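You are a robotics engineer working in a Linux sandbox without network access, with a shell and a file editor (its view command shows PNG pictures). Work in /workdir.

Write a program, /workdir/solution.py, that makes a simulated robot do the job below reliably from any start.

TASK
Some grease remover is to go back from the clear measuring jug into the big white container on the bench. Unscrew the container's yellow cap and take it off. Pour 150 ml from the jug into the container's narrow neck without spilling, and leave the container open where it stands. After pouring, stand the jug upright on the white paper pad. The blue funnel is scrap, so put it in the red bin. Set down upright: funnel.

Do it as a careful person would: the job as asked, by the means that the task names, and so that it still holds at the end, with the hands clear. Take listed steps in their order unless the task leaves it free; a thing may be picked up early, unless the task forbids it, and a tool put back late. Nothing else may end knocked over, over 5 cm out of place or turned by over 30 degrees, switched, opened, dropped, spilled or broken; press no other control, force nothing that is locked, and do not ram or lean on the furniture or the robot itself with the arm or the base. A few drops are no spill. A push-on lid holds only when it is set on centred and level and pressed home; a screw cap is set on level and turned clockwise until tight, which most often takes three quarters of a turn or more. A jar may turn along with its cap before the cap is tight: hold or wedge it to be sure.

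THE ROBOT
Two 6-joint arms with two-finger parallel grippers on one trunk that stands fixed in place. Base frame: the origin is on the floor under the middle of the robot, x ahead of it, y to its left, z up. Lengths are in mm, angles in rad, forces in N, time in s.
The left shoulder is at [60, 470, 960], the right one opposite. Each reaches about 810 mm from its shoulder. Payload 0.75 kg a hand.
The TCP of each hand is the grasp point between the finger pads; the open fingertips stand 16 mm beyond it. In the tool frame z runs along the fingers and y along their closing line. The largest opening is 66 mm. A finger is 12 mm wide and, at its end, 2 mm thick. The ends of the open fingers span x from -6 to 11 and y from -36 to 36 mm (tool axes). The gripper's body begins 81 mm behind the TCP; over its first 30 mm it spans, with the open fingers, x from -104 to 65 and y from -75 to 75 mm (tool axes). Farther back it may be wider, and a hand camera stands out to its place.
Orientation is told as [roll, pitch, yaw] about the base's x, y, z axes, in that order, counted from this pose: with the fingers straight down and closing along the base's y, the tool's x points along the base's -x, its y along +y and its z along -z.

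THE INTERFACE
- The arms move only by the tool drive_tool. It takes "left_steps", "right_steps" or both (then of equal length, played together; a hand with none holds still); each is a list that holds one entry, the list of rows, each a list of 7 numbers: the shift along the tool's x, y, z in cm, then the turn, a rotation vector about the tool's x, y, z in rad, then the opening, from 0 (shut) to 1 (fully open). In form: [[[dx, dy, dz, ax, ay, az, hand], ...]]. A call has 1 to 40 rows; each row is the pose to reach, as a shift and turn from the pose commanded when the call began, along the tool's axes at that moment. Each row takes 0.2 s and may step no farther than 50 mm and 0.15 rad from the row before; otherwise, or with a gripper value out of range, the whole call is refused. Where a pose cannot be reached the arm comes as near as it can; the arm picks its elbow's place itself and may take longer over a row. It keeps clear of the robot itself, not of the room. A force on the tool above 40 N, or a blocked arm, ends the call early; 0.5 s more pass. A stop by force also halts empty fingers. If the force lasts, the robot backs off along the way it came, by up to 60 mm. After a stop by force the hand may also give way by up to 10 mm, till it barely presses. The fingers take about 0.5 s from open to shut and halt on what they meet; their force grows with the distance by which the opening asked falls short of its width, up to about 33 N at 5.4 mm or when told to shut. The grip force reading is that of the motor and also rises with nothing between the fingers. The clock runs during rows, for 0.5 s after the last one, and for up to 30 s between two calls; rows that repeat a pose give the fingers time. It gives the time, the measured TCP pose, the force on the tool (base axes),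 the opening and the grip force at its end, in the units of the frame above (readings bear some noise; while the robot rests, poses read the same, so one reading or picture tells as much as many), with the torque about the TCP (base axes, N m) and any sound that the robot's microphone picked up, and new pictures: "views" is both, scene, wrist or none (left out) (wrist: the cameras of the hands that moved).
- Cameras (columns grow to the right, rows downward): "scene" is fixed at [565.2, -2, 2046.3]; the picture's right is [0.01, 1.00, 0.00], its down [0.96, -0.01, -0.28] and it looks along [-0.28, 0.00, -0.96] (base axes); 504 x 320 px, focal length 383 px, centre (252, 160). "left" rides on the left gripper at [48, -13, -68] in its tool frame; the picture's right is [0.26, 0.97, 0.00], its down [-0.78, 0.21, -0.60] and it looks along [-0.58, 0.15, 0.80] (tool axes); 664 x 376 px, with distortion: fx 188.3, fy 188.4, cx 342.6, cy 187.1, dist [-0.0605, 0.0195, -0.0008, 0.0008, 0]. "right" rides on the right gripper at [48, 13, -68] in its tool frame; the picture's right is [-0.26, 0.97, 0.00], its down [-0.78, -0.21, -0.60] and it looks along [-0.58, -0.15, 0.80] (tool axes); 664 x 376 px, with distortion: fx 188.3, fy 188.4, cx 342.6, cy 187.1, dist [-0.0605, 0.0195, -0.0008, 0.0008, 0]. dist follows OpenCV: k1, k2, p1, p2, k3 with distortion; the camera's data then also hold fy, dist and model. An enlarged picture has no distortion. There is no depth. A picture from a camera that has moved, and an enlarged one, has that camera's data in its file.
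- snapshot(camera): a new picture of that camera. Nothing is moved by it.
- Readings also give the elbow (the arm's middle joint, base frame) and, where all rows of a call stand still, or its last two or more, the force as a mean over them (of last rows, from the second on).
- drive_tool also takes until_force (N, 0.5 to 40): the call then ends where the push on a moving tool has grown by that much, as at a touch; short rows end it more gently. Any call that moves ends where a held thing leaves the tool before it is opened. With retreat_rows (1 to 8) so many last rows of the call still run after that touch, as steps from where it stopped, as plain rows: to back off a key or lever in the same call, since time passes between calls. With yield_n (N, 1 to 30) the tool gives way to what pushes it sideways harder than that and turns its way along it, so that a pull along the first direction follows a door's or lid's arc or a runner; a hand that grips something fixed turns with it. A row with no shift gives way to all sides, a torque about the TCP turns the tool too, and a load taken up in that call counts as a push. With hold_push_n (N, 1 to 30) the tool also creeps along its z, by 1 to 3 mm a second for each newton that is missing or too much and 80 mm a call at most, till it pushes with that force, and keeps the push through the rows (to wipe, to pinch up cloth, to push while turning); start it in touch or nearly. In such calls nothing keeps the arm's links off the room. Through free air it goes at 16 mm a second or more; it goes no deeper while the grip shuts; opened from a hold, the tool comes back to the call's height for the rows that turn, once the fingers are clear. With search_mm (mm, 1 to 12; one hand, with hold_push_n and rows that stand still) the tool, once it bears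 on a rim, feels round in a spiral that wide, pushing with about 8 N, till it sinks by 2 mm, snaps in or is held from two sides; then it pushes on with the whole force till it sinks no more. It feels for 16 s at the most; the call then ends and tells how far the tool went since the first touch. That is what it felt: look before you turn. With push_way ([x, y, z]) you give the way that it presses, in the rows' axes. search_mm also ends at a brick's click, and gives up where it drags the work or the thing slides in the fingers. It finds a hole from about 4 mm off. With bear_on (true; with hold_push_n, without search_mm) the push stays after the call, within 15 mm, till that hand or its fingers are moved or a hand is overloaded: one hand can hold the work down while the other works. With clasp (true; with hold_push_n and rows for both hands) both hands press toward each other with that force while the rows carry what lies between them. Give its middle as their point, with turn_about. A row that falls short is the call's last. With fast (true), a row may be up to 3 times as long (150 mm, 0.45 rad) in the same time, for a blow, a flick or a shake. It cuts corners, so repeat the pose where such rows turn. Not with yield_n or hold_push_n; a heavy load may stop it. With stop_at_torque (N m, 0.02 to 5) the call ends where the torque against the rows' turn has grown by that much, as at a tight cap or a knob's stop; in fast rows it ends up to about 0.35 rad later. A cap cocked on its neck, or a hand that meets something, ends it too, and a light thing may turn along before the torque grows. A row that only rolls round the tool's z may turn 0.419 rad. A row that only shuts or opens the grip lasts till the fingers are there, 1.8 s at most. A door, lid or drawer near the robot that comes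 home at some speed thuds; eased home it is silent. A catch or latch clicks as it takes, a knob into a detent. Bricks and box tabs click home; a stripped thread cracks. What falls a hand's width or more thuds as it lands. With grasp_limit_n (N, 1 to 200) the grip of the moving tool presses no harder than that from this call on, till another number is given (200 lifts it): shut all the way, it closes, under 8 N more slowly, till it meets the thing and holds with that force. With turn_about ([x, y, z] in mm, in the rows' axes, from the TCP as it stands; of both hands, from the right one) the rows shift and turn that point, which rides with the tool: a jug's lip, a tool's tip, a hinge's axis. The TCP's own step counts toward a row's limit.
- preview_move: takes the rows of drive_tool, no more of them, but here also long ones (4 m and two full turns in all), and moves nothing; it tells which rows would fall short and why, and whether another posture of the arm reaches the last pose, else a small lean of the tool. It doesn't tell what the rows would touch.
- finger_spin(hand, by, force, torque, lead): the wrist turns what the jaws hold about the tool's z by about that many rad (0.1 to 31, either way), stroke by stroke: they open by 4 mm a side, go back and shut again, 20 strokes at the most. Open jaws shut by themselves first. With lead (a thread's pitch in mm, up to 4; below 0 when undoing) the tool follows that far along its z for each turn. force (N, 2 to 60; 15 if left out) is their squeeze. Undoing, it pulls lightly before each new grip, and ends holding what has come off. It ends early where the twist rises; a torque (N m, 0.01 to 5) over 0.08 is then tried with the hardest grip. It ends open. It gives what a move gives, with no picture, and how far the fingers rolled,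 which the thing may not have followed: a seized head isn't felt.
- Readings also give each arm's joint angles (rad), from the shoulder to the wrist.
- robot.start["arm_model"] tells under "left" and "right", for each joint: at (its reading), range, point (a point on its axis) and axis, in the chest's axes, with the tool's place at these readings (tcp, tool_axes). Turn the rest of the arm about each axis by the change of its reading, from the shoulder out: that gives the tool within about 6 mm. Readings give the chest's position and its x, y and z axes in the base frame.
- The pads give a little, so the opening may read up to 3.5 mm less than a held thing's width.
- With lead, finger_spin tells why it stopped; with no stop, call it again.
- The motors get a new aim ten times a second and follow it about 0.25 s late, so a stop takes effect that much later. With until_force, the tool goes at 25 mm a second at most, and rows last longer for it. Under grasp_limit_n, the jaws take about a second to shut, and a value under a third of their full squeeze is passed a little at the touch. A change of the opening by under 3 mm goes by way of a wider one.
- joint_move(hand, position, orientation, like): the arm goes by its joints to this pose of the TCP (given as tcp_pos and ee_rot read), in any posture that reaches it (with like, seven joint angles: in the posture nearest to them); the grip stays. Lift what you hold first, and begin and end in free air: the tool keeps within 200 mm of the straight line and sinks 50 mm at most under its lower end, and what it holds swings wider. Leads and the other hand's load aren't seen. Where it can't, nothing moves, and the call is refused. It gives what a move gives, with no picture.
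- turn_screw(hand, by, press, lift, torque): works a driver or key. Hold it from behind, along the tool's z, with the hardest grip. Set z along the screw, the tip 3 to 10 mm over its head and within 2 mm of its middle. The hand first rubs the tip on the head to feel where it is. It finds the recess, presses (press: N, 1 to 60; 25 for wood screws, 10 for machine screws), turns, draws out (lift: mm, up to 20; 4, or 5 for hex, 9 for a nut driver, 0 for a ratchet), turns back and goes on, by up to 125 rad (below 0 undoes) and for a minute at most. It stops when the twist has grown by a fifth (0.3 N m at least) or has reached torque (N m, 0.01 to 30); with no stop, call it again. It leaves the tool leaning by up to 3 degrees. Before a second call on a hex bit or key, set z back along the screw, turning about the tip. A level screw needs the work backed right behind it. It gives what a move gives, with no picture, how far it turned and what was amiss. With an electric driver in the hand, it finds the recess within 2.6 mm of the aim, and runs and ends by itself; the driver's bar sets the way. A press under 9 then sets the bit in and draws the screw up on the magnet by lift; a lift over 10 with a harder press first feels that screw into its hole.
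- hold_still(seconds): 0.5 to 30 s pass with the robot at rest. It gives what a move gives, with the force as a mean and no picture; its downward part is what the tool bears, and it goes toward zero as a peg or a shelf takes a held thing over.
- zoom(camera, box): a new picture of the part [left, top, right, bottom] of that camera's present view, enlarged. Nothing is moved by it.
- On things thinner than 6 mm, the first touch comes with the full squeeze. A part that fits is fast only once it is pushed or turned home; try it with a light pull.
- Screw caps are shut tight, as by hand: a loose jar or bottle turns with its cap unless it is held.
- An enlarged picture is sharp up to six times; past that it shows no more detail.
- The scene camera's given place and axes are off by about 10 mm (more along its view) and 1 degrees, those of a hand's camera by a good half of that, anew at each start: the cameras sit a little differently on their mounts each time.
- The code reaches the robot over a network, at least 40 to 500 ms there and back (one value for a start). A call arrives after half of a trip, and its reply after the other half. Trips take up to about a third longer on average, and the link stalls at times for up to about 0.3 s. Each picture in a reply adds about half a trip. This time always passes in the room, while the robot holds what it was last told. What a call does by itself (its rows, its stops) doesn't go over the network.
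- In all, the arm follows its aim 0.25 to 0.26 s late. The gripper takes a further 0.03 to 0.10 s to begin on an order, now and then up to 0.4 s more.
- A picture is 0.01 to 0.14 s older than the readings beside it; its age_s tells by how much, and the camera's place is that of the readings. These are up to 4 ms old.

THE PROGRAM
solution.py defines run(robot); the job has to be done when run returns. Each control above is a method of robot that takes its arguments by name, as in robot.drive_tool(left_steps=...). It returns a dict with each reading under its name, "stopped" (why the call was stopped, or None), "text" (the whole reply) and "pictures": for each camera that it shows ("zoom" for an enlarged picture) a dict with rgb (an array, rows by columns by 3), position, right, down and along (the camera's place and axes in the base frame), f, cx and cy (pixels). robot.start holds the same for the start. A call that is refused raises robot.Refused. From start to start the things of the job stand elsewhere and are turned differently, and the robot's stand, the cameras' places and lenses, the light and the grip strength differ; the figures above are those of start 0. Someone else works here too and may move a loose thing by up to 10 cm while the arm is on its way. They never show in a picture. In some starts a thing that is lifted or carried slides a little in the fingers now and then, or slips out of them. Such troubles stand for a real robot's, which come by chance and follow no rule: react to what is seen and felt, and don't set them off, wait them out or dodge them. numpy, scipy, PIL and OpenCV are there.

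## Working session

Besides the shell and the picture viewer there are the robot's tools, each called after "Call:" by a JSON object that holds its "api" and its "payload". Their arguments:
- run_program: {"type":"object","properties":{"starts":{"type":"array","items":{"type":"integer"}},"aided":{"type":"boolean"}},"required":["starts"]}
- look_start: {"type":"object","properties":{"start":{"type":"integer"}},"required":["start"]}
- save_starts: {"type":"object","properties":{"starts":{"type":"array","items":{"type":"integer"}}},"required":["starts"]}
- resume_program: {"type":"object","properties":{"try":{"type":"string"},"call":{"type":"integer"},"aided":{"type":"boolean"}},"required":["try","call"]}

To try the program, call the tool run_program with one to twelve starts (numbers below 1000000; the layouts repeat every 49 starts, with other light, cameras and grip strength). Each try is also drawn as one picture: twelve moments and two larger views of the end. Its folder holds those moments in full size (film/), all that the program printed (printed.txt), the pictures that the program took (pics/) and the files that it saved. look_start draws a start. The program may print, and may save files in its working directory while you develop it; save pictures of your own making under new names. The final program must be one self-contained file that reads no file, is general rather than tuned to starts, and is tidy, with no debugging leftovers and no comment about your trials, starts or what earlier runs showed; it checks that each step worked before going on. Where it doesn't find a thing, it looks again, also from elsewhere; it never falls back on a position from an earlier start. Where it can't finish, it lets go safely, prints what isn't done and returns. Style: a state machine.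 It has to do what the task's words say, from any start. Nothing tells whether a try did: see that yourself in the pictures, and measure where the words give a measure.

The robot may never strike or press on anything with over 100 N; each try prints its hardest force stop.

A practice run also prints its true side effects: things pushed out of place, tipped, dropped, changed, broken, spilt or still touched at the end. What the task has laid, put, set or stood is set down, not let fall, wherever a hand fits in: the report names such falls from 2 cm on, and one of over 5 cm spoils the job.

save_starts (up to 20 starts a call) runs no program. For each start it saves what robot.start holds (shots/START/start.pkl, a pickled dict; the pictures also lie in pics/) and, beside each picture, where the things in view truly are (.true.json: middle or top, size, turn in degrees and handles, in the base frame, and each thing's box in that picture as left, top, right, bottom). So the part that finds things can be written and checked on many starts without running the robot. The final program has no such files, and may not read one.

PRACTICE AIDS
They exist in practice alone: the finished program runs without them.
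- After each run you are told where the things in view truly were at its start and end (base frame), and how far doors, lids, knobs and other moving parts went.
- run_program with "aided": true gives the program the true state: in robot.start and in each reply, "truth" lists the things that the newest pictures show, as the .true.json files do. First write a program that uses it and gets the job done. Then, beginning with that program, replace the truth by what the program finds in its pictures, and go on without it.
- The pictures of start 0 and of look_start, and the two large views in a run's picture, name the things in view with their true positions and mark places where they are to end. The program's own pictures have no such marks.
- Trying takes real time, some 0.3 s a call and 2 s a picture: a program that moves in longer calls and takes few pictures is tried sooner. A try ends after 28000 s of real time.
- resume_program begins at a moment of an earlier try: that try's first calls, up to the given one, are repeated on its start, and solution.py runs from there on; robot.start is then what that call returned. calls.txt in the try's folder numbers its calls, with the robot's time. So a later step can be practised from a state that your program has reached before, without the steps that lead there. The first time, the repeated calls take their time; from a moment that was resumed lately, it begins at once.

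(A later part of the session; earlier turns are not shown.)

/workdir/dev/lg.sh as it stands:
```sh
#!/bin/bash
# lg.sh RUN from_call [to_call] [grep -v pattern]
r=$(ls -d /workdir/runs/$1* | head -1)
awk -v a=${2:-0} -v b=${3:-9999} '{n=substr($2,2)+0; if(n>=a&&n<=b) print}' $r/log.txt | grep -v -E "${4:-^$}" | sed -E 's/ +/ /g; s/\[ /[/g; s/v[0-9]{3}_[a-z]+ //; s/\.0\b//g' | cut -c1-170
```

Call:
{"api": "run_program", "payload": {"starts": [33,54,18,55,57,59,62,63,64,66,70,75], "aided": true}}

```text
start 33: the program ran to its end; ended at 569 s after 296 calls; force stops 0; side effects: none; picture: runs/040_start33/film.png
truly, at the start (base frame, mm): grease remover container middle [292.0, 50.0, 941.0], turned 90.0 degrees; measuring jug middle [273.0, -168.0, 872.0], turned 88.0 degrees; inspection pad middle [475.0, -217.0, 804.0], turned -22.0 degrees; funnel middle [407.0, 297.0, 862.0], turned 93.0 degrees; reject bin top [447.0, 10.0, 804.0], turned 0.0 degrees; steel ring middle [607.0, 490.0, 893.0], turned -20.0 degrees; air valve middle [592.0, -450.0, 860.0], turned to 0.0 degrees (shut 0.0, open 90.0); lid middle [292.0, 50.0, 1075.0], turned 90.0 degrees
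truly, at the end (base frame, mm): grease remover container middle [304.0, 51.0, 941.0], turned 98.0 degrees; measuring jug middle [488.0, -222.0, 881.0], turned -73.0 degrees; inspection pad middle [475.0, -217.0, 804.0], turned -22.0 degrees; funnel middle [459.0, 36.0, 866.0], turned 51.0 degrees
truly, parts that move: air valve turns from 0 (shut) to 90 (open) degrees: 0 at the start, 0 to 0 on the way, 0 at the end; height gauge lever turns from 0 (shut) to 60 (open) degrees: -0 at the start, -0 to -0 on the way, -0 at the end; gauge platen slides from 0 (shut) to 55 (open) mm: -0 at the start, -0 to -0 on the way, -0 at the end; height gauge zero button slides from 0 (shut) to 4 (open) mm: -0 at the start, -0 to -0 on the way, -0 at the end; tool drawer slides from 0 (shut) to 360 (open) mm: 0 at the start, 0 to 0 on the way, 0 at the end; reset button slides from 0 (shut) to 4 (open) mm: -0 at the start, -0 to -0 on the way, -0 at the end; mastering button slides from 0 (shut) to 4 (open) mm: -0 at the start, -0 to -0 on the way, -0 at the end; belt speed dial turns from 0 (shut) to 120 (open) degrees: 60 at the start, 60 to 60 on the way, 60 at the end
#122 take_jug: Setback: the jug is not where it was
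Poured 149 ml
ml 308.55350467797365 159.98127908612514 real 1840

start 54: the program ran to its end; ended at 508 s after 315 calls; force stops 0; side effects: none; picture: runs/040_start54/film.png
truly, at the start (base frame, mm): grease remover container middle [398.0, 50.0, 941.0], turned 90.0 degrees; measuring jug middle [391.0, -175.0, 872.0], turned -84.0 degrees; inspection pad middle [481.0, -392.0, 804.0], turned 17.0 degrees; funnel middle [531.0, 273.0, 862.0], turned -30.0 degrees; reject bin top [553.0, 10.0, 804.0], turned 0.0 degrees; lid middle [398.0, 50.0, 1075.0], turned 90.0 degrees
truly, at the end (base frame, mm): grease remover container middle [401.0, 47.0, 941.0], turned 90.0 degrees; measuring jug middle [495.0, -390.0, 881.0], turned -89.0 degrees; inspection pad middle [481.0, -392.0, 804.0], turned 17.0 degrees; funnel middle [547.0, 38.0, 866.0], turned -125.0 degrees; reject bin top [553.0, 10.0, 804.0], turned 0.0 degrees
truly, parts that move: height gauge lever turns from 0 (shut) to 60 (open) degrees: -0 at the start, -0 to -0 on the way, -0 at the end; gauge platen slides from 0 (shut) to 55 (open) mm: -0 at the start, -0 to -0 on the way, -0 at the end; height gauge zero button slides from 0 (shut) to 4 (open) mm: -0 at the start, -0 to -0 on the way, -0 at the end; tool drawer slides from 0 (shut) to 360 (open) mm: 0 at the start, 0 to 0 on the way, 0 at the end; air valve turns from 0 (shut) to 90 (open) degrees: 0 at the start, 0 to 0 on the way, 0 at the end; reset button slides from 0 (shut) to 4 (open) mm: -0 at the start, -0 to -0 on the way, -0 at the end; gauge start button slides from 0 (shut) to 4 (open) mm: -0 at the start, -0 to -0 on the way, -0 at the end; mastering button slides from 0 (shut) to 4 (open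) mm: -0 at the start, -0 to -0 on the way, -0 at the end
#254 take_funnel: Setback: the left hand has lost the funnel
Poured 150 ml
ml 307.35367980957415 157.09291635754695 real 1836

start 18: the program ran to its end; ended at 462 s after 261 calls; force stops 0; side effects: none; picture: runs/040_start18/film.png
truly, at the start (base frame, mm): grease remover container middle [318.0, 40.0, 941.0], turned 74.0 degrees; measuring jug middle [384.0, -172.0, 872.0], turned -2.0 degrees; inspection pad middle [465.0, -384.0, 804.0], turned -55.0 degrees; funnel middle [365.0, 255.0, 862.0], turned 24.0 degrees; reject bin top [505.0, 39.0, 804.0], turned 0.0 degrees; steel ring middle [607.0, 490.0, 893.0], turned -20.0 degrees; air valve middle [592.0, -450.0, 860.0], turned to 0.0 degrees (shut 0.0, open 90.0); lid middle [318.0, 40.0, 1075.0], turned 74.0 degrees
truly, at the end (base frame, mm): grease remover container middle [335.0, 36.0, 941.0], turned 87.0 degrees; measuring jug middle [468.0, -395.0, 881.0], turned -86.0 degrees; inspection pad middle [465.0, -384.0, 804.0], turned -55.0 degrees; funnel middle [510.0, 49.0, 866.0], turned -67.0 degrees
truly, parts that move: air valve turns from 0 (shut) to 90 (open) degrees: 0 at the start, 0 to 0 on the way, 0 at the end; height gauge lever turns from 0 (shut) to 60 (open) degrees: -0 at the start, -0 to -0 on the way, -0 at the end; gauge platen slides from 0 (shut) to 55 (open) mm: -0 at the start, -0 to -0 on the way, -0 at the end; height gauge zero button slides from 0 (shut) to 4 (open) mm: -0 at the start, -0 to -0 on the way, -0 at the end; tool drawer slides from 0 (shut) to 360 (open) mm: 0 at the start, 0 to 0 on the way, 0 at the end; belt speed dial turns from 0 (shut) to 120 (open)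 degrees: 60 at the start, 60 to 60 on the way, 60 at the end; emergency stop button slides from 0 (shut) to 8 (open) mm: 0 at the start, 0 to 0 on the way, 0 at the end; reset button slides from 0 (shut) to 4 (open) mm: -0 at the start, -0 to -0 on the way, -0 at the end
Poured 153 ml
ml 305.5466107148791 152.44144629177524 real 1744

start 55: the program ran to its end; ended at 478 s after 282 calls; force stops 0; side effects: none; picture: runs/040_start55/film.png
truly, at the start (base frame, mm): grease remover container middle [283.0, -56.0, 941.0], turned -92.0 degrees; measuring jug middle [305.0, -243.0, 872.0], turned 7.0 degrees; inspection pad middle [410.0, -480.0, 804.0], turned 126.0 degrees; funnel middle [331.0, 193.0, 862.0], turned -50.0 degrees; reject bin top [467.0, -40.0, 804.0], turned 0.0 degrees; steel ring middle [607.0, 440.0, 893.0], turned -20.0 degrees; air valve middle [592.0, -500.0, 860.0], turned to 0.0 degrees (shut 0.0, open 90.0); lid middle [283.0, -56.0, 1075.0], turned -92.0 degrees
truly, at the end (base frame, mm): grease remover container middle [285.0, -56.0, 941.0], turned -90.0 degrees; measuring jug middle [410.0, -479.0, 881.0], turned -73.0 degrees; inspection pad middle [410.0, -480.0, 804.0], turned 126.0 degrees; funnel middle [462.0, -30.0, 866.0], turned -116.0 degrees
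truly, parts that move: air valve turns from 0 (shut) to 90 (open) degrees: 0 at the start, 0 to 0 on the way, 0 at the end; height gauge lever turns from 0 (shut) to 60 (open) degrees: -0 at the start, -0 to -0 on the way, -0 at the end; tool drawer slides from 0 (shut) to 360 (open) mm: 0 at the start, 0 to 0 on the way, 0 at the end; gauge platen slides from 0 (shut) to 55 (open) mm: -0 at the start, -0 to -0 on the way, -0 at the end; reset button slides from 0 (shut) to 4 (open) mm: -0 at the start, -0 to -0 on the way, -0 at the end; emergency stop button slides from 0 (shut) to 8 (open) mm: 0 at the start, 0 to 0 on the way, 0 at the end; height gauge zero button slides from 0 (shut) to 4 (open) mm: -0 at the start, -0 to -0 on the way, -0 at the end; gauge start button slides from 0 (shut) to 4 (open) mm: -0 at the start, -0 to -0 on the way, -0 at the end
#66 release_container: Setback: the right arm did not get through: it fell short
Poured 155 ml
ml 307.04619051653225 151.74776177296317 real 1683

start 57: the program ran to its end; ended at 469 s after 292 calls; force stops 0; side effects: none; picture: runs/040_start57/film.png
truly, at the start (base frame, mm): grease remover container middle [299.0, 50.0, 941.0], turned 90.0 degrees; measuring jug middle [314.0, -286.0, 872.0], turned -90.0 degrees; inspection pad middle [475.0, -434.0, 804.0], turned 97.0 degrees; funnel middle [544.0, 214.0, 862.0], turned -13.0 degrees; reject bin top [454.0, 10.0, 804.0], turned 0.0 degrees; steel ring middle [607.0, 490.0, 893.0], turned -20.0 degrees; air valve middle [592.0, -450.0, 860.0], turned to 0.0 degrees (shut 0.0, open 90.0); lid middle [299.0, 50.0, 1075.0], turned 90.0 degrees
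truly, at the end (base frame, mm): grease remover container middle [302.0, 49.0, 941.0], turned 91.0 degrees; measuring jug middle [474.0, -445.0, 881.0], turned -97.0 degrees; inspection pad middle [475.0, -434.0, 804.0], turned 97.0 degrees; funnel middle [457.0, 23.0, 866.0], turned -58.0 degrees
truly, parts that move: air valve turns from 0 (shut) to 90 (open) degrees: 0 at the start, 0 to 0 on the way, 0 at the end; height gauge lever turns from 0 (shut) to 60 (open) degrees: -0 at the start, -0 to -0 on the way, -0 at the end; gauge platen slides from 0 (shut) to 55 (open) mm: -0 at the start, -0 to -0 on the way, -0 at the end; height gauge zero button slides from 0 (shut) to 4 (open) mm: -0 at the start, -0 to -0 on the way, -0 at the end; tool drawer slides from 0 (shut) to 360 (open) mm: 0 at the start, 0 to 0 on the way, 0 at the end; reset button slides from 0 (shut) to 4 (open) mm: -0 at the start, -0 to -0 on the way, -0 at the end; belt speed dial turns from 0 (shut) to 120 (open) degrees: 60 at the start, 60 to 60 on the way, 60 at the end; emergency stop button slides from 0 (shut) to 8 (open) mm: 0 at the start, 0 to 0 on the way, 0 at the end
#109 take_jug: Setback: the right arm did not get through: it fell short
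Poured 157 ml
ml 307.9180618549616 150.66132358683564 real 1724

start 59: the program ran to its end; ended at 461 s after 293 calls; force stops 0; side effects: none; picture: runs/040_start59/film.png
truly, at the start (base frame, mm): grease remover container middle [350.0, 24.0, 941.0], turned 90.0 degrees; measuring jug middle [327.0, -334.0, 872.0], turned 20.0 degrees; inspection pad middle [517.0, -288.0, 804.0], turned -108.0 degrees; funnel middle [388.0, 296.0, 862.0], turned -79.0 degrees; reject bin top [505.0, -16.0, 804.0], turned 0.0 degrees; steel ring middle [607.0, 440.0, 893.0], turned -20.0 degrees; air valve middle [592.0, -500.0, 860.0], turned to 0.0 degrees (shut 0.0, open 90.0)
truly, at the end (base frame, mm): grease remover container middle [350.0, 23.0, 941.0], turned 93.0 degrees; measuring jug middle [510.0, -301.0, 881.0], turned -98.0 degrees; inspection pad middle [517.0, -288.0, 804.0], turned -108.0 degrees; funnel middle [506.0, 7.0, 866.0], turned -75.0 degrees; reject bin top [505.0, -16.0, 804.0], turned 0.0 degrees
truly, parts that move: air valve turns from 0 (shut) to 90 (open) degrees: 0 at the start, 0 to 0 on the way, 0 at the end; height gauge lever turns from 0 (shut) to 60 (open) degrees: -0 at the start, -0 to -0 on the way, -0 at the end; gauge platen slides from 0 (shut) to 55 (open) mm: -0 at the start, -0 to -0 on the way, -0 at the end; height gauge zero button slides from 0 (shut) to 4 (open) mm: -0 at the start, -0 to -0 on the way, -0 at the end; tool drawer slides from 0 (shut) to 360 (open) mm: 0 at the start, 0 to 0 on the way, 0 at the end; mastering button slides from 0 (shut) to 4 (open) mm: -0 at the start, -0 to -0 on the way, -0 at the end; emergency stop button slides from 0 (shut) to 8 (open) mm: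 0 at the start, 0 to 0 on the way, 0 at the end; belt speed dial turns from 0 (shut) to 120 (open) degrees: 60 at the start, 60 to 60 on the way, 60 at the end
Poured 156 ml
ml 307.48767643176427 151.49351255205602 real 1773

start 62: the program ran to its end; ended at 442 s after 255 calls; force stops 0; side effects: none; picture: runs/040_start62/film.png
truly, at the start (base frame, mm): grease remover container middle [280.0, -12.0, 941.0], turned 94.0 degrees; measuring jug middle [282.0, -299.0, 872.0], turned -100.0 degrees; inspection pad middle [465.0, -376.0, 804.0], turned 24.0 degrees; funnel middle [306.0, 295.0, 862.0], turned 71.0 degrees; reject bin top [475.0, 10.0, 804.0], turned 0.0 degrees; steel ring middle [607.0, 490.0, 893.0], turned -20.0 degrees; air valve middle [592.0, -450.0, 860.0], turned to 0.0 degrees (shut 0.0, open 90.0)
truly, at the end (base frame, mm): grease remover container middle [280.0, -15.0, 941.0], turned 94.0 degrees; measuring jug middle [471.0, -391.0, 881.0], turned -80.0 degrees; inspection pad middle [465.0, -376.0, 804.0], turned 24.0 degrees; funnel middle [473.0, 25.0, 866.0], turned -110.0 degrees
truly, parts that move: air valve turns from 0 (shut) to 90 (open) degrees: 0 at the start, 0 to 0 on the way, 0 at the end; height gauge lever turns from 0 (shut) to 60 (open) degrees: -0 at the start, -0 to -0 on the way, -0 at the end; gauge platen slides from 0 (shut) to 55 (open) mm: -0 at the start, -0 to -0 on the way, -0 at the end; tool drawer slides from 0 (shut) to 360 (open) mm: 0 at the start, 0 to 0 on the way, 0 at the end; reset button slides from 0 (shut) to 4 (open) mm: -0 at the start, -0 to -0 on the way, -0 at the end; belt speed dial turns from 0 (shut) to 120 (open) degrees: 60 at the start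, 60 to 60 on the way, 60 at the end; mastering button slides from 0 (shut) to 4 (open) mm: -0 at the start, -0 to -0 on the way, -0 at the end; emergency stop button slides from 0 (shut) to 8 (open) mm: 0 at the start, 0 to 0 on the way, 0 at the end
Poured 149 ml
ml 302.7622766749748 153.97014214108728 real 1572

start 63: the program ran to its end; ended at 438 s after 274 calls; force stops 0; side effects: none; picture: runs/040_start63/film.png
truly, at the start (base frame, mm): grease remover container middle [296.0, 50.0, 941.0], turned 90.0 degrees; measuring jug middle [385.0, -238.0, 872.0], turned 147.0 degrees; inspection pad middle [434.0, -433.0, 804.0], turned -101.0 degrees; funnel middle [492.0, 264.0, 862.0], turned 106.0 degrees; reject bin top [451.0, 10.0, 804.0], turned 0.0 degrees; steel ring middle [607.0, 490.0, 893.0], turned -20.0 degrees; air valve middle [592.0, -450.0, 860.0], turned to 0.0 degrees (shut 0.0, open 90.0); lid middle [296.0, 50.0, 1075.0], turned 90.0 degrees
truly, at the end (base frame, mm): grease remover container middle [299.0, 49.0, 941.0], turned 90.0 degrees; measuring jug middle [425.0, -435.0, 881.0], turned -129.0 degrees; inspection pad middle [434.0, -433.0, 804.0], turned -100.0 degrees; funnel middle [458.0, 37.0, 866.0], turned 58.0 degrees; lid middle [309.0, -365.0, 811.0], turned 75.0 degrees
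truly, parts that move: air valve turns from 0 (shut) to 90 (open) degrees: 0 at the start, 0 to 0 on the way, 0 at the end; height gauge lever turns from 0 (shut) to 60 (open) degrees: -0 at the start, -0 to -0 on the way, -0 at the end; gauge platen slides from 0 (shut) to 55 (open) mm: -0 at the start, -0 to -0 on the way, -0 at the end; tool drawer slides from 0 (shut) to 360 (open) mm: 0 at the start, 0 to 0 on the way, 0 at the end; height gauge zero button slides from 0 (shut) to 4 (open) mm: -0 at the start, -0 to -0 on the way, -0 at the end; belt speed dial turns from 0 (shut) to 120 (open) degrees: 60 at the start, 60 to 60 on the way, 60 at the end; mastering button slides from 0 (shut) to 4 (open) mm: -0 at the start, -0 to -0 on the way, -0 at the end; emergency stop button slides from 0 (shut) to 8 (open) mm: 0 at the start, 0 to 0 on the way, 0 at the end
Poured 146 ml
ml 308.14885895115384 161.78943168660004 real 1548

start 64: the program ran to its end; ended at 456 s after 266 calls; force stops 0; side effects: none; picture: runs/040_start64/film.png
truly, at the start (base frame, mm): grease remover container middle [397.0, 6.0, 941.0], turned -87.0 degrees; measuring jug middle [382.0, -248.0, 872.0], turned 98.0 degrees; inspection pad middle [594.0, -275.0, 804.0], turned 2.0 degrees; funnel middle [495.0, 328.0, 862.0], turned -99.0 degrees; reject bin top [562.0, 10.0, 804.0], turned 0.0 degrees
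truly, at the end (base frame, mm): grease remover container middle [397.0, 8.0, 941.0], turned -84.0 degrees; measuring jug middle [597.0, -290.0, 881.0], turned -82.0 degrees; inspection pad middle [594.0, -275.0, 804.0], turned 2.0 degrees; funnel middle [564.0, 27.0, 866.0], turned -115.0 degrees; reject bin top [562.0, 10.0, 804.0], turned 0.0 degrees
truly, parts that move: air valve turns from 0 (shut) to 90 (open) degrees: 0 at the start, 0 to 0 on the way, 0 at the end; emergency stop button slides from 0 (shut) to 8 (open) mm: 0 at the start, 0 to 0 on the way, 0 at the end; belt speed dial turns from 0 (shut) to 120 (open) degrees: 60 at the start, 60 to 60 on the way, 60 at the end; height gauge lever turns from 0 (shut) to 60 (open) degrees: -0 at the start, -0 to -0 on the way, -0 at the end; reset button slides from 0 (shut) to 4 (open) mm: -0 at the start, -0 to -0 on the way, -0 at the end; mastering button slides from 0 (shut) to 4 (open) mm: -0 at the start, -0 to -0 on the way, -0 at the end; return chain switch turns from 0 (shut) to 60 (open) degrees: 0 at the start, 0 to 0 on the way, 0 at the end; tool drawer slides from 0 (shut) to 360 (open) mm: 0 at the start, 0 to 0 on the way, 0 at the end
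Poured 146 ml
ml 306.04812630341013 160.47543896714916 real 1682

start 66: the program ran to its end; ended at 442 s after 253 calls; force stops 0; side effects: none; picture: runs/040_start66/film.png
truly, at the start (base frame, mm): grease remover container middle [354.0, 50.0, 941.0], turned 90.0 degrees; measuring jug middle [354.0, -215.0, 872.0], turned -90.0 degrees; inspection pad middle [482.0, -442.0, 804.0], turned 159.0 degrees; funnel middle [352.0, 228.0, 862.0], turned -91.0 degrees; reject bin top [509.0, 10.0, 804.0], turned 0.0 degrees; lid middle [354.0, 50.0, 1075.0], turned 90.0 degrees; steel ring middle [657.0, 490.0, 893.0], turned -20.0 degrees
truly, at the end (base frame, mm): grease remover container middle [357.0, 48.0, 941.0], turned 91.0 degrees; measuring jug middle [481.0, -450.0, 881.0], turned -101.0 degrees; inspection pad middle [482.0, -442.0, 804.0], turned 159.0 degrees; funnel middle [506.0, 37.0, 866.0], turned -79.0 degrees; reject bin top [509.0, 10.0, 804.0], turned 0.0 degrees
truly, parts that move: height gauge lever turns from 0 (shut) to 60 (open) degrees: -0 at the start, -0 to -0 on the way, -0 at the end; gauge platen slides from 0 (shut) to 55 (open) mm: -0 at the start, -0 to -0 on the way, -0 at the end; height gauge zero button slides from 0 (shut) to 4 (open) mm: -0 at the start, -0 to -0 on the way, -0 at the end; tool drawer slides from 0 (shut) to 360 (open) mm: 0 at the start, 0 to 0 on the way, 0 at the end; air valve turns from 0 (shut) to 90 (open) degrees: 0 at the start, 0 to 0 on the way, 0 at the end; belt speed dial turns from 0 (shut) to 120 (open) degrees: 60 at the start, 60 to 60 on the way, 60 at the end; reset button slides from 0 (shut) to 4 (open) mm: -0 at the start, -0 to -0 on the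 way, -0 at the end; emergency stop button slides from 0 (shut) to 8 (open) mm: 0 at the start, 0 to 0 on the way, 0 at the end
Poured 151 ml
ml 302.8987784048679 152.0602404325731 real 1611

start 70: the program ran to its end; ended at 422 s after 258 calls; force stops 0; side effects: none; picture: runs/040_start70/film.png
truly, at the start (base frame, mm): grease remover container middle [286.0, 128.0, 941.0], turned -85.0 degrees; measuring jug middle [307.0, -150.0, 872.0], turned 126.0 degrees; inspection pad middle [537.0, -283.0, 804.0], turned -17.0 degrees; funnel middle [514.0, 289.0, 862.0], turned -49.0 degrees; reject bin top [505.0, 42.0, 804.0], turned 0.0 degrees; lid middle [286.0, 128.0, 1075.0], turned -85.0 degrees; steel ring middle [607.0, 490.0, 893.0], turned -20.0 degrees; air valve middle [592.0, -450.0, 860.0], turned to 0.0 degrees (shut 0.0, open 90.0)
truly, at the end (base frame, mm): grease remover container middle [282.0, 127.0, 941.0], turned -80.0 degrees; measuring jug middle [540.0, -300.0, 881.0], turned -79.0 degrees; inspection pad middle [537.0, -283.0, 804.0], turned -17.0 degrees; funnel middle [507.0, 50.0, 866.0], turned -82.0 degrees
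truly, parts that move: air valve turns from 0 (shut) to 90 (open) degrees: 0 at the start, 0 to 0 on the way, 0 at the end; height gauge lever turns from 0 (shut) to 60 (open) degrees: -0 at the start, -0 to -0 on the way, -0 at the end; gauge platen slides from 0 (shut) to 55 (open) mm: -0 at the start, -0 to -0 on the way, -0 at the end; tool drawer slides from 0 (shut) to 360 (open) mm: 0 at the start, 0 to 0 on the way, 0 at the end; mastering button slides from 0 (shut) to 4 (open) mm: -0 at the start, -0 to -0 on the way, -0 at the end; gauge start button slides from 0 (shut) to 4 (open) mm: -0 at the start, -0 to -0 on the way, -0 at the end; reset button slides from 0 (shut) to 4 (open) mm: -0 at the start, -0 to -0 on the way, -0 at the end; emergency stop button slides from 0 (shut) to 8 (open) mm: 0 at the start, 0 to 0 on the way, 0 at the end
Poured 146 ml
ml 307.4742218282696 161.8676264710207 real 1606

start 75: the program ran to its end; ended at 618 s after 283 calls; force stops 3, the hardest at 40 N; side effects: none; picture: runs/040_start75/film.png
truly, at the start (base frame, mm): grease remover container middle [437.0, 59.0, 941.0], turned 92.0 degrees; measuring jug middle [447.0, -224.0, 872.0], turned -50.0 degrees; inspection pad middle [652.0, -237.0, 804.0], turned -89.0 degrees; funnel middle [517.0, 264.0, 862.0], turned -18.0 degrees; reject bin top [605.0, 34.0, 804.0], turned 0.0 degrees; lid middle [437.0, 59.0, 1075.0], turned 92.0 degrees
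truly, at the end (base frame, mm): grease remover container middle [452.0, 54.0, 941.0], turned 115.0 degrees; measuring jug middle [447.0, -224.0, 872.0], turned -50.0 degrees; inspection pad middle [652.0, -237.0, 804.0], turned -89.0 degrees; funnel middle [613.0, 62.0, 866.0], turned -87.0 degrees; reject bin top [612.0, 36.0, 804.0], turned 1.0 degrees
truly, parts that move: height gauge lever turns from 0 (shut) to 60 (open) degrees: -0 at the start, -0 to -0 on the way, -0 at the end; gauge platen slides from 0 (shut) to 55 (open) mm: -0 at the start, -0 to -0 on the way, -0 at the end; tool drawer slides from 0 (shut) to 360 (open) mm: 0 at the start, 0 to 0 on the way, 0 at the end; belt speed dial turns from 0 (shut) to 120 (open) degrees: 60 at the start, 60 to 60 on the way, 60 at the end
#79 unscrew_cap: Setback: the right arm did not get through: stopped in row 4 (right hand): the force on the tool passed its limit at 40 N (the readings are from after the stop); the commanded pose is now the measured one
#83 survey: Setback: the left arm did not get through: it fell short
#164 unscrew_cap: Setback: the right arm did not get through: stopped in row 11 (right hand): the force on the tool passed its limit at 40 N (the readings are from after the stop); the commanded pose is now the measured one
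#168 survey: Setback: the left arm did not get through: it fell short
#218 unscrew_cap: Setback: the right arm did not get through: stopped in row 10 (right hand): the force on the tool passed its limit at 40 N (the readings are from after the stop); the commanded pose is now the measured one
Not done: the cap is not off the container
Not done: 150 ml are not poured
Not done: the jug is not on the pad
Poured 0 ml
ml None 310.0 real 1084
```

```bash
cd /workdir; dev/lg.sh 040_start75 8 95 "examine scene (pad|jug|fun|bin)"
```

```text
 10.1 #11 STATE choose cpu 12 real 33
 10.1 #11 STATE hold_container cpu 12 real 33
 10.1 #11 plan hold the container and turn its cap left 10.7
 30.1 #13 mv left [431. 218. 1020.] err [0.4 -1.5 -3.1] 0.8deg w 52.9 F [2.5, -0.3, 4.7] bend 1.73
 30.1 #14 refine left container's end 0.61 d [8.55 2. 12.69] (442 47 816 y95 t4) container=[437, 59, 941] y92 t0
 33.7 #15 mv left [437. 208. 1023.] err [1.3 0. -1. ] 0.3deg w 52.9 F [3.9, 0.3, 5.5] bend 1.75
 34.9 #16 mv left [436. 178. 1017.] err [-2.2 -0.8 1.7] 0.5deg w 52.9 F [-14.3, 5.3, 0.5] bend 1.73
 35.9 #17 mv left [439. 177. 1014.] err [1. -1.3 -1.4] 0.3deg w 52.9 F [-6.3, 3.4, 1] bend 1.73
 35.9 #18 refine left container's end 0.63 d [-1.87 -0.2 -0.87] (437 52 814 y94 t3.2) container=[437, 59, 941] y92 t0
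 38.2 #19 mv left [436. 176. 1017.] err [-0.3 -0.3 0.9] 0.2deg w 52.9 F [-9.2, 1.5, 0.4] bend 1.72
 39.6 #20 mv left [440. 138. 1003.] err [0.7 1.5 0.2] 0.9deg w 52.9 F [-14.2, 7.7, 1.8] bend 1.67
 41.3 #21 grip left [439. 137. 1002.] err [-0. 0.8 -1. ] 0.8deg w 21.8 F [-14.4, 7.3, 1.2] bend 1.67
 41.3 #21 STATE unscrew_cap cpu 16 real 61
 41.3 #21 plan turn the cap right 7.3
 49.8 #23 mv right [380. 20. 1112.] err [1.7 1.6 -4. ] 0.6deg w 66 F [-3.6, -11.3, -1.7] bend 1.24
 49.8 #24 refine right cap 0.99 d [-1.72 6.46 3.7 ] (437 64 1068 y0 t4.1) lid=[438, 59, 1075] y91 t0
 52 #25 mv right [408. 43. 1109.] err [1.8 -1.4 -2.7] 0.4deg w 66 F [-9.7, -18.1, -5.6] bend 1.08
 53 #26 mv right [409. 46. 1111.] err [1.1 0.6 -0.1] 0.1deg w 66 F [-6.5, -12.2, -1.7] bend 1.08
 57.4 #27 mv right [425. 29. 1111.] err [-1.3 -1.9 -0.4] 0.7deg w 66 F [-16.4, -14.1, -6.6] bend 1.10
 57.4 #28 refine right cap 0.99 d [-0.22 -3. -11.79] (436 61 1056 y0 t4.5) lid=[438, 59, 1075] y91 t0
 62.9 #29 mv right [404. 46. 1111.] err [-2.9 1.1 -1.2] 0.9deg w 66 F [-7.7, -20.1, -7] bend 1.08
 62.9 #30 refine right cap 0.97 d [-0.01 0.19 0.01] (437 65 1068 y0 t4.4) lid=[438, 59, 1075] y91 t0
 64.9 #31 mv right [438. 63. 1084.] err [2.6 -1.8 -0.1] 0.6deg w 66 F [-10.5, -19.2, -3.6] bend 0.97
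 66 #32 mv right [437. 67. 1082.] err [0.1 1.4 -1.7] 0.3deg w 66 F [-8.4, -13.5, -2] bend 0.97
 67.5 #33 grip right [437. 67. 1082.] err [0.3 1.3 -1.5] 0.4deg w 45.1 F [-7.3, -12.6, 0.2] bend 0.97
 72.1 #34 mv right [435. 65. 1074.] err [-0.8 3. 1.8] 0.4deg w 45 F [-10.3, -5.9, 0.7] bend 1.02
 73.6 #35 grip right [437. 63. 1074.] err [1.5 1.4 1.6] 0.2deg w 66 F [-4.4, -5.1, 1.4] bend 1.01
 78 #36 mv right [433. 68. 1082.] err [-2.9 2.5 -1.5] 0.4deg w 66 F [-9.4, -21.7, -4.6] bend 0.97
 78 #37 refine right cap 0.91 d [0.67 -0.01 -1.44] (437 65 1066 y0 t4.8) lid=[440, 58, 1076] y131 t0
 79.6 #38 mv right [435. 64. 1083.] err [-0.1 -0.6 -0.3] 0.3deg w 66 F [-9.4, -21.7, -5.9] bend 0.97
 81.1 #39 grip right [436. 64. 1083.] err [0.2 -0.3 0.1] 0.4deg w 46 F [-11.1, -23.9, -0.3] bend 0.97
 85.7 #40 mv right [435. 63. 1075.] err [-1.6 1.2 3.9] 1.1deg w 46 F [-16, -11.9, 0.3] bend 1.03
 87.3 #41 grip right [439. 61. 1071.] err [2.4 -0.7 0.3] 0.4deg w 66 F [-16.5, -15.1, -4.6] bend 1.02
 91.8 #42 mv right [438. 64. 1082.] err [1.8 -1.5 0. ] 0.3deg w 66 F [-10.1, -21, -4.9] bend 0.97
 91.8 #43 refine right cap 0.94 d [0.64 -1.57 -0.2 ] (438 63 1066 y0 t4.4) lid=[441, 58, 1076] y173 t0
 94.4 #44 grip right [437. 66. 1084.] err [0.8 0.6 1.4] 0.4deg w 45.3 F [-4.2, -10.5, 0.8] bend 0.96
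 98.8 #45 mv right [435. 63. 1075.] err [-1.6 2.5 4.7] 0.4deg w 45.1 F [-15.1, -9.5, 0.2] bend 1.02
 100.1 #46 grip right [440. 59. 1073.] err [2.7 -0.9 1.9] 0.5deg w 66 F [-15.8, -14.6, -3.6] bend 1.01
 104.5 #47 mv right [438. 63. 1082.] err [1.3 -0.3 -0. ] 0.1deg w 66 F [-9, -21.7, -5.7] bend 0.98
 104.5 #48 refine right cap 0.94 d [-0.34 0.26 -0.15] (437 63 1066 y0 t4.4) lid=[441, 57, 1077] y-145 t0
 106.8 #49 grip right [438. 65. 1083.] err [0.9 1.2 0.9] 0.2deg w 45.6 F [-8.2, -13.4, -0.1] bend 0.97
 111.3 #50 mv right [435. 64. 1075.] err [-1.3 3.1 4.2] 0.7deg w 45.4 F [-15.4, -9.8, -0.1] bend 1.02
 112.9 #51 grip right [440. 61. 1073.] err [3.2 0. 2.8] 0.5deg w 65.5 F [-11.9, -10.6, -2.6] bend 1.02
 117.3 #52 mv right [439. 63. 1082.] err [1.8 -0.4 0.2] 0.1deg w 65.5 F [-9.3, -22.1, -5.8] bend 0.98
 117.3 #53 refine right cap 0.95 d [0.62 -0.57 1.69] (438 63 1068 y0 t4.4) lid=[441, 57, 1077] y-103 t0
 119.5 #54 grip right [437. 65. 1082.] err [0.7 0.9 0.5] 0.3deg w 45.8 F [-7.4, -20.3, -0.8] bend 0.97
 123.9 #55 mv right [436. 63. 1074.] err [-1.6 3.2 2.2] 0.8deg w 45.4 F [-14.3, -7.6, -0.9] bend 1.01
 125.4 #56 grip right [442. 60. 1075.] err [4.5 -0.4 3.3] 0.9deg w 65.5 F [-8, -7, 0.5] bend 1.01
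 129.8 #57 mv right [439. 62. 1084.] err [1.8 -1.1 -0.1] 0.2deg w 65.5 F [-9.8, -21, -6.4] bend 0.98
 129.8 #58 refine right cap 0.97 d [-0.11 0.09 -0.25] (438 63 1067 y0 t4.3) lid=[441, 57, 1078] y-62 t0
 132 #59 grip right [438. 64. 1084.] err [0.3 0.8 0.3] 0.5deg w 45.4 F [-5.5, -11.8, 0.4] bend 0.97
 136.4 #60 mv right [435. 64. 1076.] err [-2.6 3.9 4.2] 0.8deg w 45.3 F [-15.2, -8.6, -0.1] bend 1.02
 138 #61 grip right [441. 59. 1072.] err [4.2 -0.6 -0.4] 0.2deg w 66 F [-15.3, -13.3, -3.6] bend 1.01
 142.3 #62 mv right [439. 63. 1083.] err [1.5 -0.4 -0.6] 0.2deg w 66 F [-10, -21.3, -5.5] bend 0.98
 142.3 #63 refine right cap 0.94 d [-0.48 0.39 0.35] (438 63 1068 y0 t4.6) lid=[441, 57, 1078] y-20 t0
 145 #64 grip right [438. 64. 1083.] err [0.3 1. -0.7] 0.4deg w 45.9 F [-8.1, -19.3, -0.1] bend 0.97
 149.5 #65 mv right [435. 63. 1075.] err [-1.1 2.5 3.1] 0.5deg w 45.9 F [-16, -10.7, -0.2] bend 1.02
 151.1 #66 grip right [440. 60. 1075.] err [3.4 -0.8 2.6] 0.4deg w 65.8 F [-9.3, -6.7, -0.2] bend 1.01
 155.4 #67 mv right [439. 63. 1083.] err [1.8 -0.5 -0.7] 0.3deg w 65.8 F [-9.3, -21.4, -5.5] bend 0.97
 155.4 #68 refine right cap 0.93 d [0.05 -0.47 0.83] (438 63 1069 y0 t4.4) lid=[441, 56, 1078] y22 t0
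 157.7 #69 grip right [438. 64. 1083.] err [1.4 0.4 -0.3] 0.6deg w 45.4 F [-5.2, -11.8, 0.7] bend 0.97
 162.1 #70 mv right [435. 63. 1076.] err [-1.9 3.4 3.2] 0.7deg w 45.3 F [-14.5, -9.9, -0.6] bend 1.02
 163.4 #71 mv right [436. 62. 1087.] err [-0.6 2.1 -8.6] 1.0deg w 45.3 F [-11.2, -7.8, -9.1] bend 0.96
 165 #72 mv right [436. 63. 1076.] err [-1.1 3.4 2.7] 0.7deg w 45.3 F [4.8, 8.3, 8.8] bend 1.01
 166.5 #73 grip right [441. 59. 1075.] err [4.5 -0.5 1.8] 0.6deg w 66 F [2.9, 1, 5.3] bend 1.02
 170.9 #74 mv right [438. 62. 1084.] err [1.4 -0.7 -0.8] 0.3deg w 66 F [-9.2, -21.4, -4.9] bend 0.97
 170.9 #75 refine right cap 0.96 d [0.38 -0.38 -0.05] (438 62 1069 y0 t4.3) lid=[440, 56, 1078] y63 t0
 173.1 #76 grip right [437. 63. 1084.] err [0.6 0.3 -0.6] 0.3deg w 45.8 F [-10.9, -22.7, 0.2] bend 0.97
 178 #77 mv right [437. 63. 1079.] err [-0.5 3.3 5.4] 1.1deg w 42.6 F [-12.9, -2.4, -2.8] bend 1.02
 179.4 #78 mv right [436. 62. 1085.] err [-0.8 2.6 -10.4] 1.3deg w 42.6 F [-12, -4.5, -12.6] bend 0.96
 179.4 #79 STOP stopped in row 4 (right hand): the force on the tool passed its limit at 40 N (the readings are from after the stop); the commanded pose is now the measur
 181.1 #79 SETBACK the right arm did not get through: stopped in row 4 (right hand): the force on the tool passed its limit at 40 N (the readings are from after the stop)
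 181.1 #79 STATE survey cpu 20 real 350
 182.7 #80 grip left [433. 125. 1004.] err [-6.1 -10.7 1.5] 1.7deg w 45 F [-3.8, 0.7, -0.7] bend 1.65
 184.2 #81 mv left [430. 191. 1022.] err [-1.4 3.1 -2.2] 0.2deg w 45 F [15.5, -4.7, -3.8] bend 1.73
 184.2 #82 TEXT ["left hand out of reach, approached as far as the arm can: row 19 (row 19: the arm can't take that pose from this posture; short by 24 mm and 0.087 rad)"
 192.3 #83 mv left [596. 424. 1150.] err [-2. 0.8 15. ] 1.1deg w 45 F [1.6, -0.5, 2.9] bend 1.65
 192.3 #83 SETBACK the left arm did not get through: it fell short
 192.3 #83 STATE survey cpu 20 real 375
 199.1 #85 mv left [248. 626. 1156.] err [0.1 -1.9 1.2] 0.7deg w 45 F [1.2, -0.1, -9.1] bend 1.51
 200.4 #86 grip right [436. 65. 1076.] err [-0.3 0.1 -1.1] 0.5deg w 65.5 F [-3.4, -2.7, -2.2] bend 1.00
 202.1 #87 mv right [431. 35. 1131.] err [2.8 -0.5 -5.8] 1.0deg w 65.5 F [-0.4, 1.4, -8.5] bend 0.98
 211 #90 mv right [250. -625. 1151.] err [1.6 3.1 -3.6] 1.0deg w 65.5 F [7.3, -6.7, 8.8] bend 1.52
 211 #92 examine scene container (438 58 800 y92 t0) -> 0.74 (439 52 800 y98 t0) container=[439, 53, 941] y97 t0
 211 #93 examine scene open container (438 58 800 y92 t0) -> 0.52 (440 52 800 y98 t0) container=[439, 53, 941] y97 t0
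```

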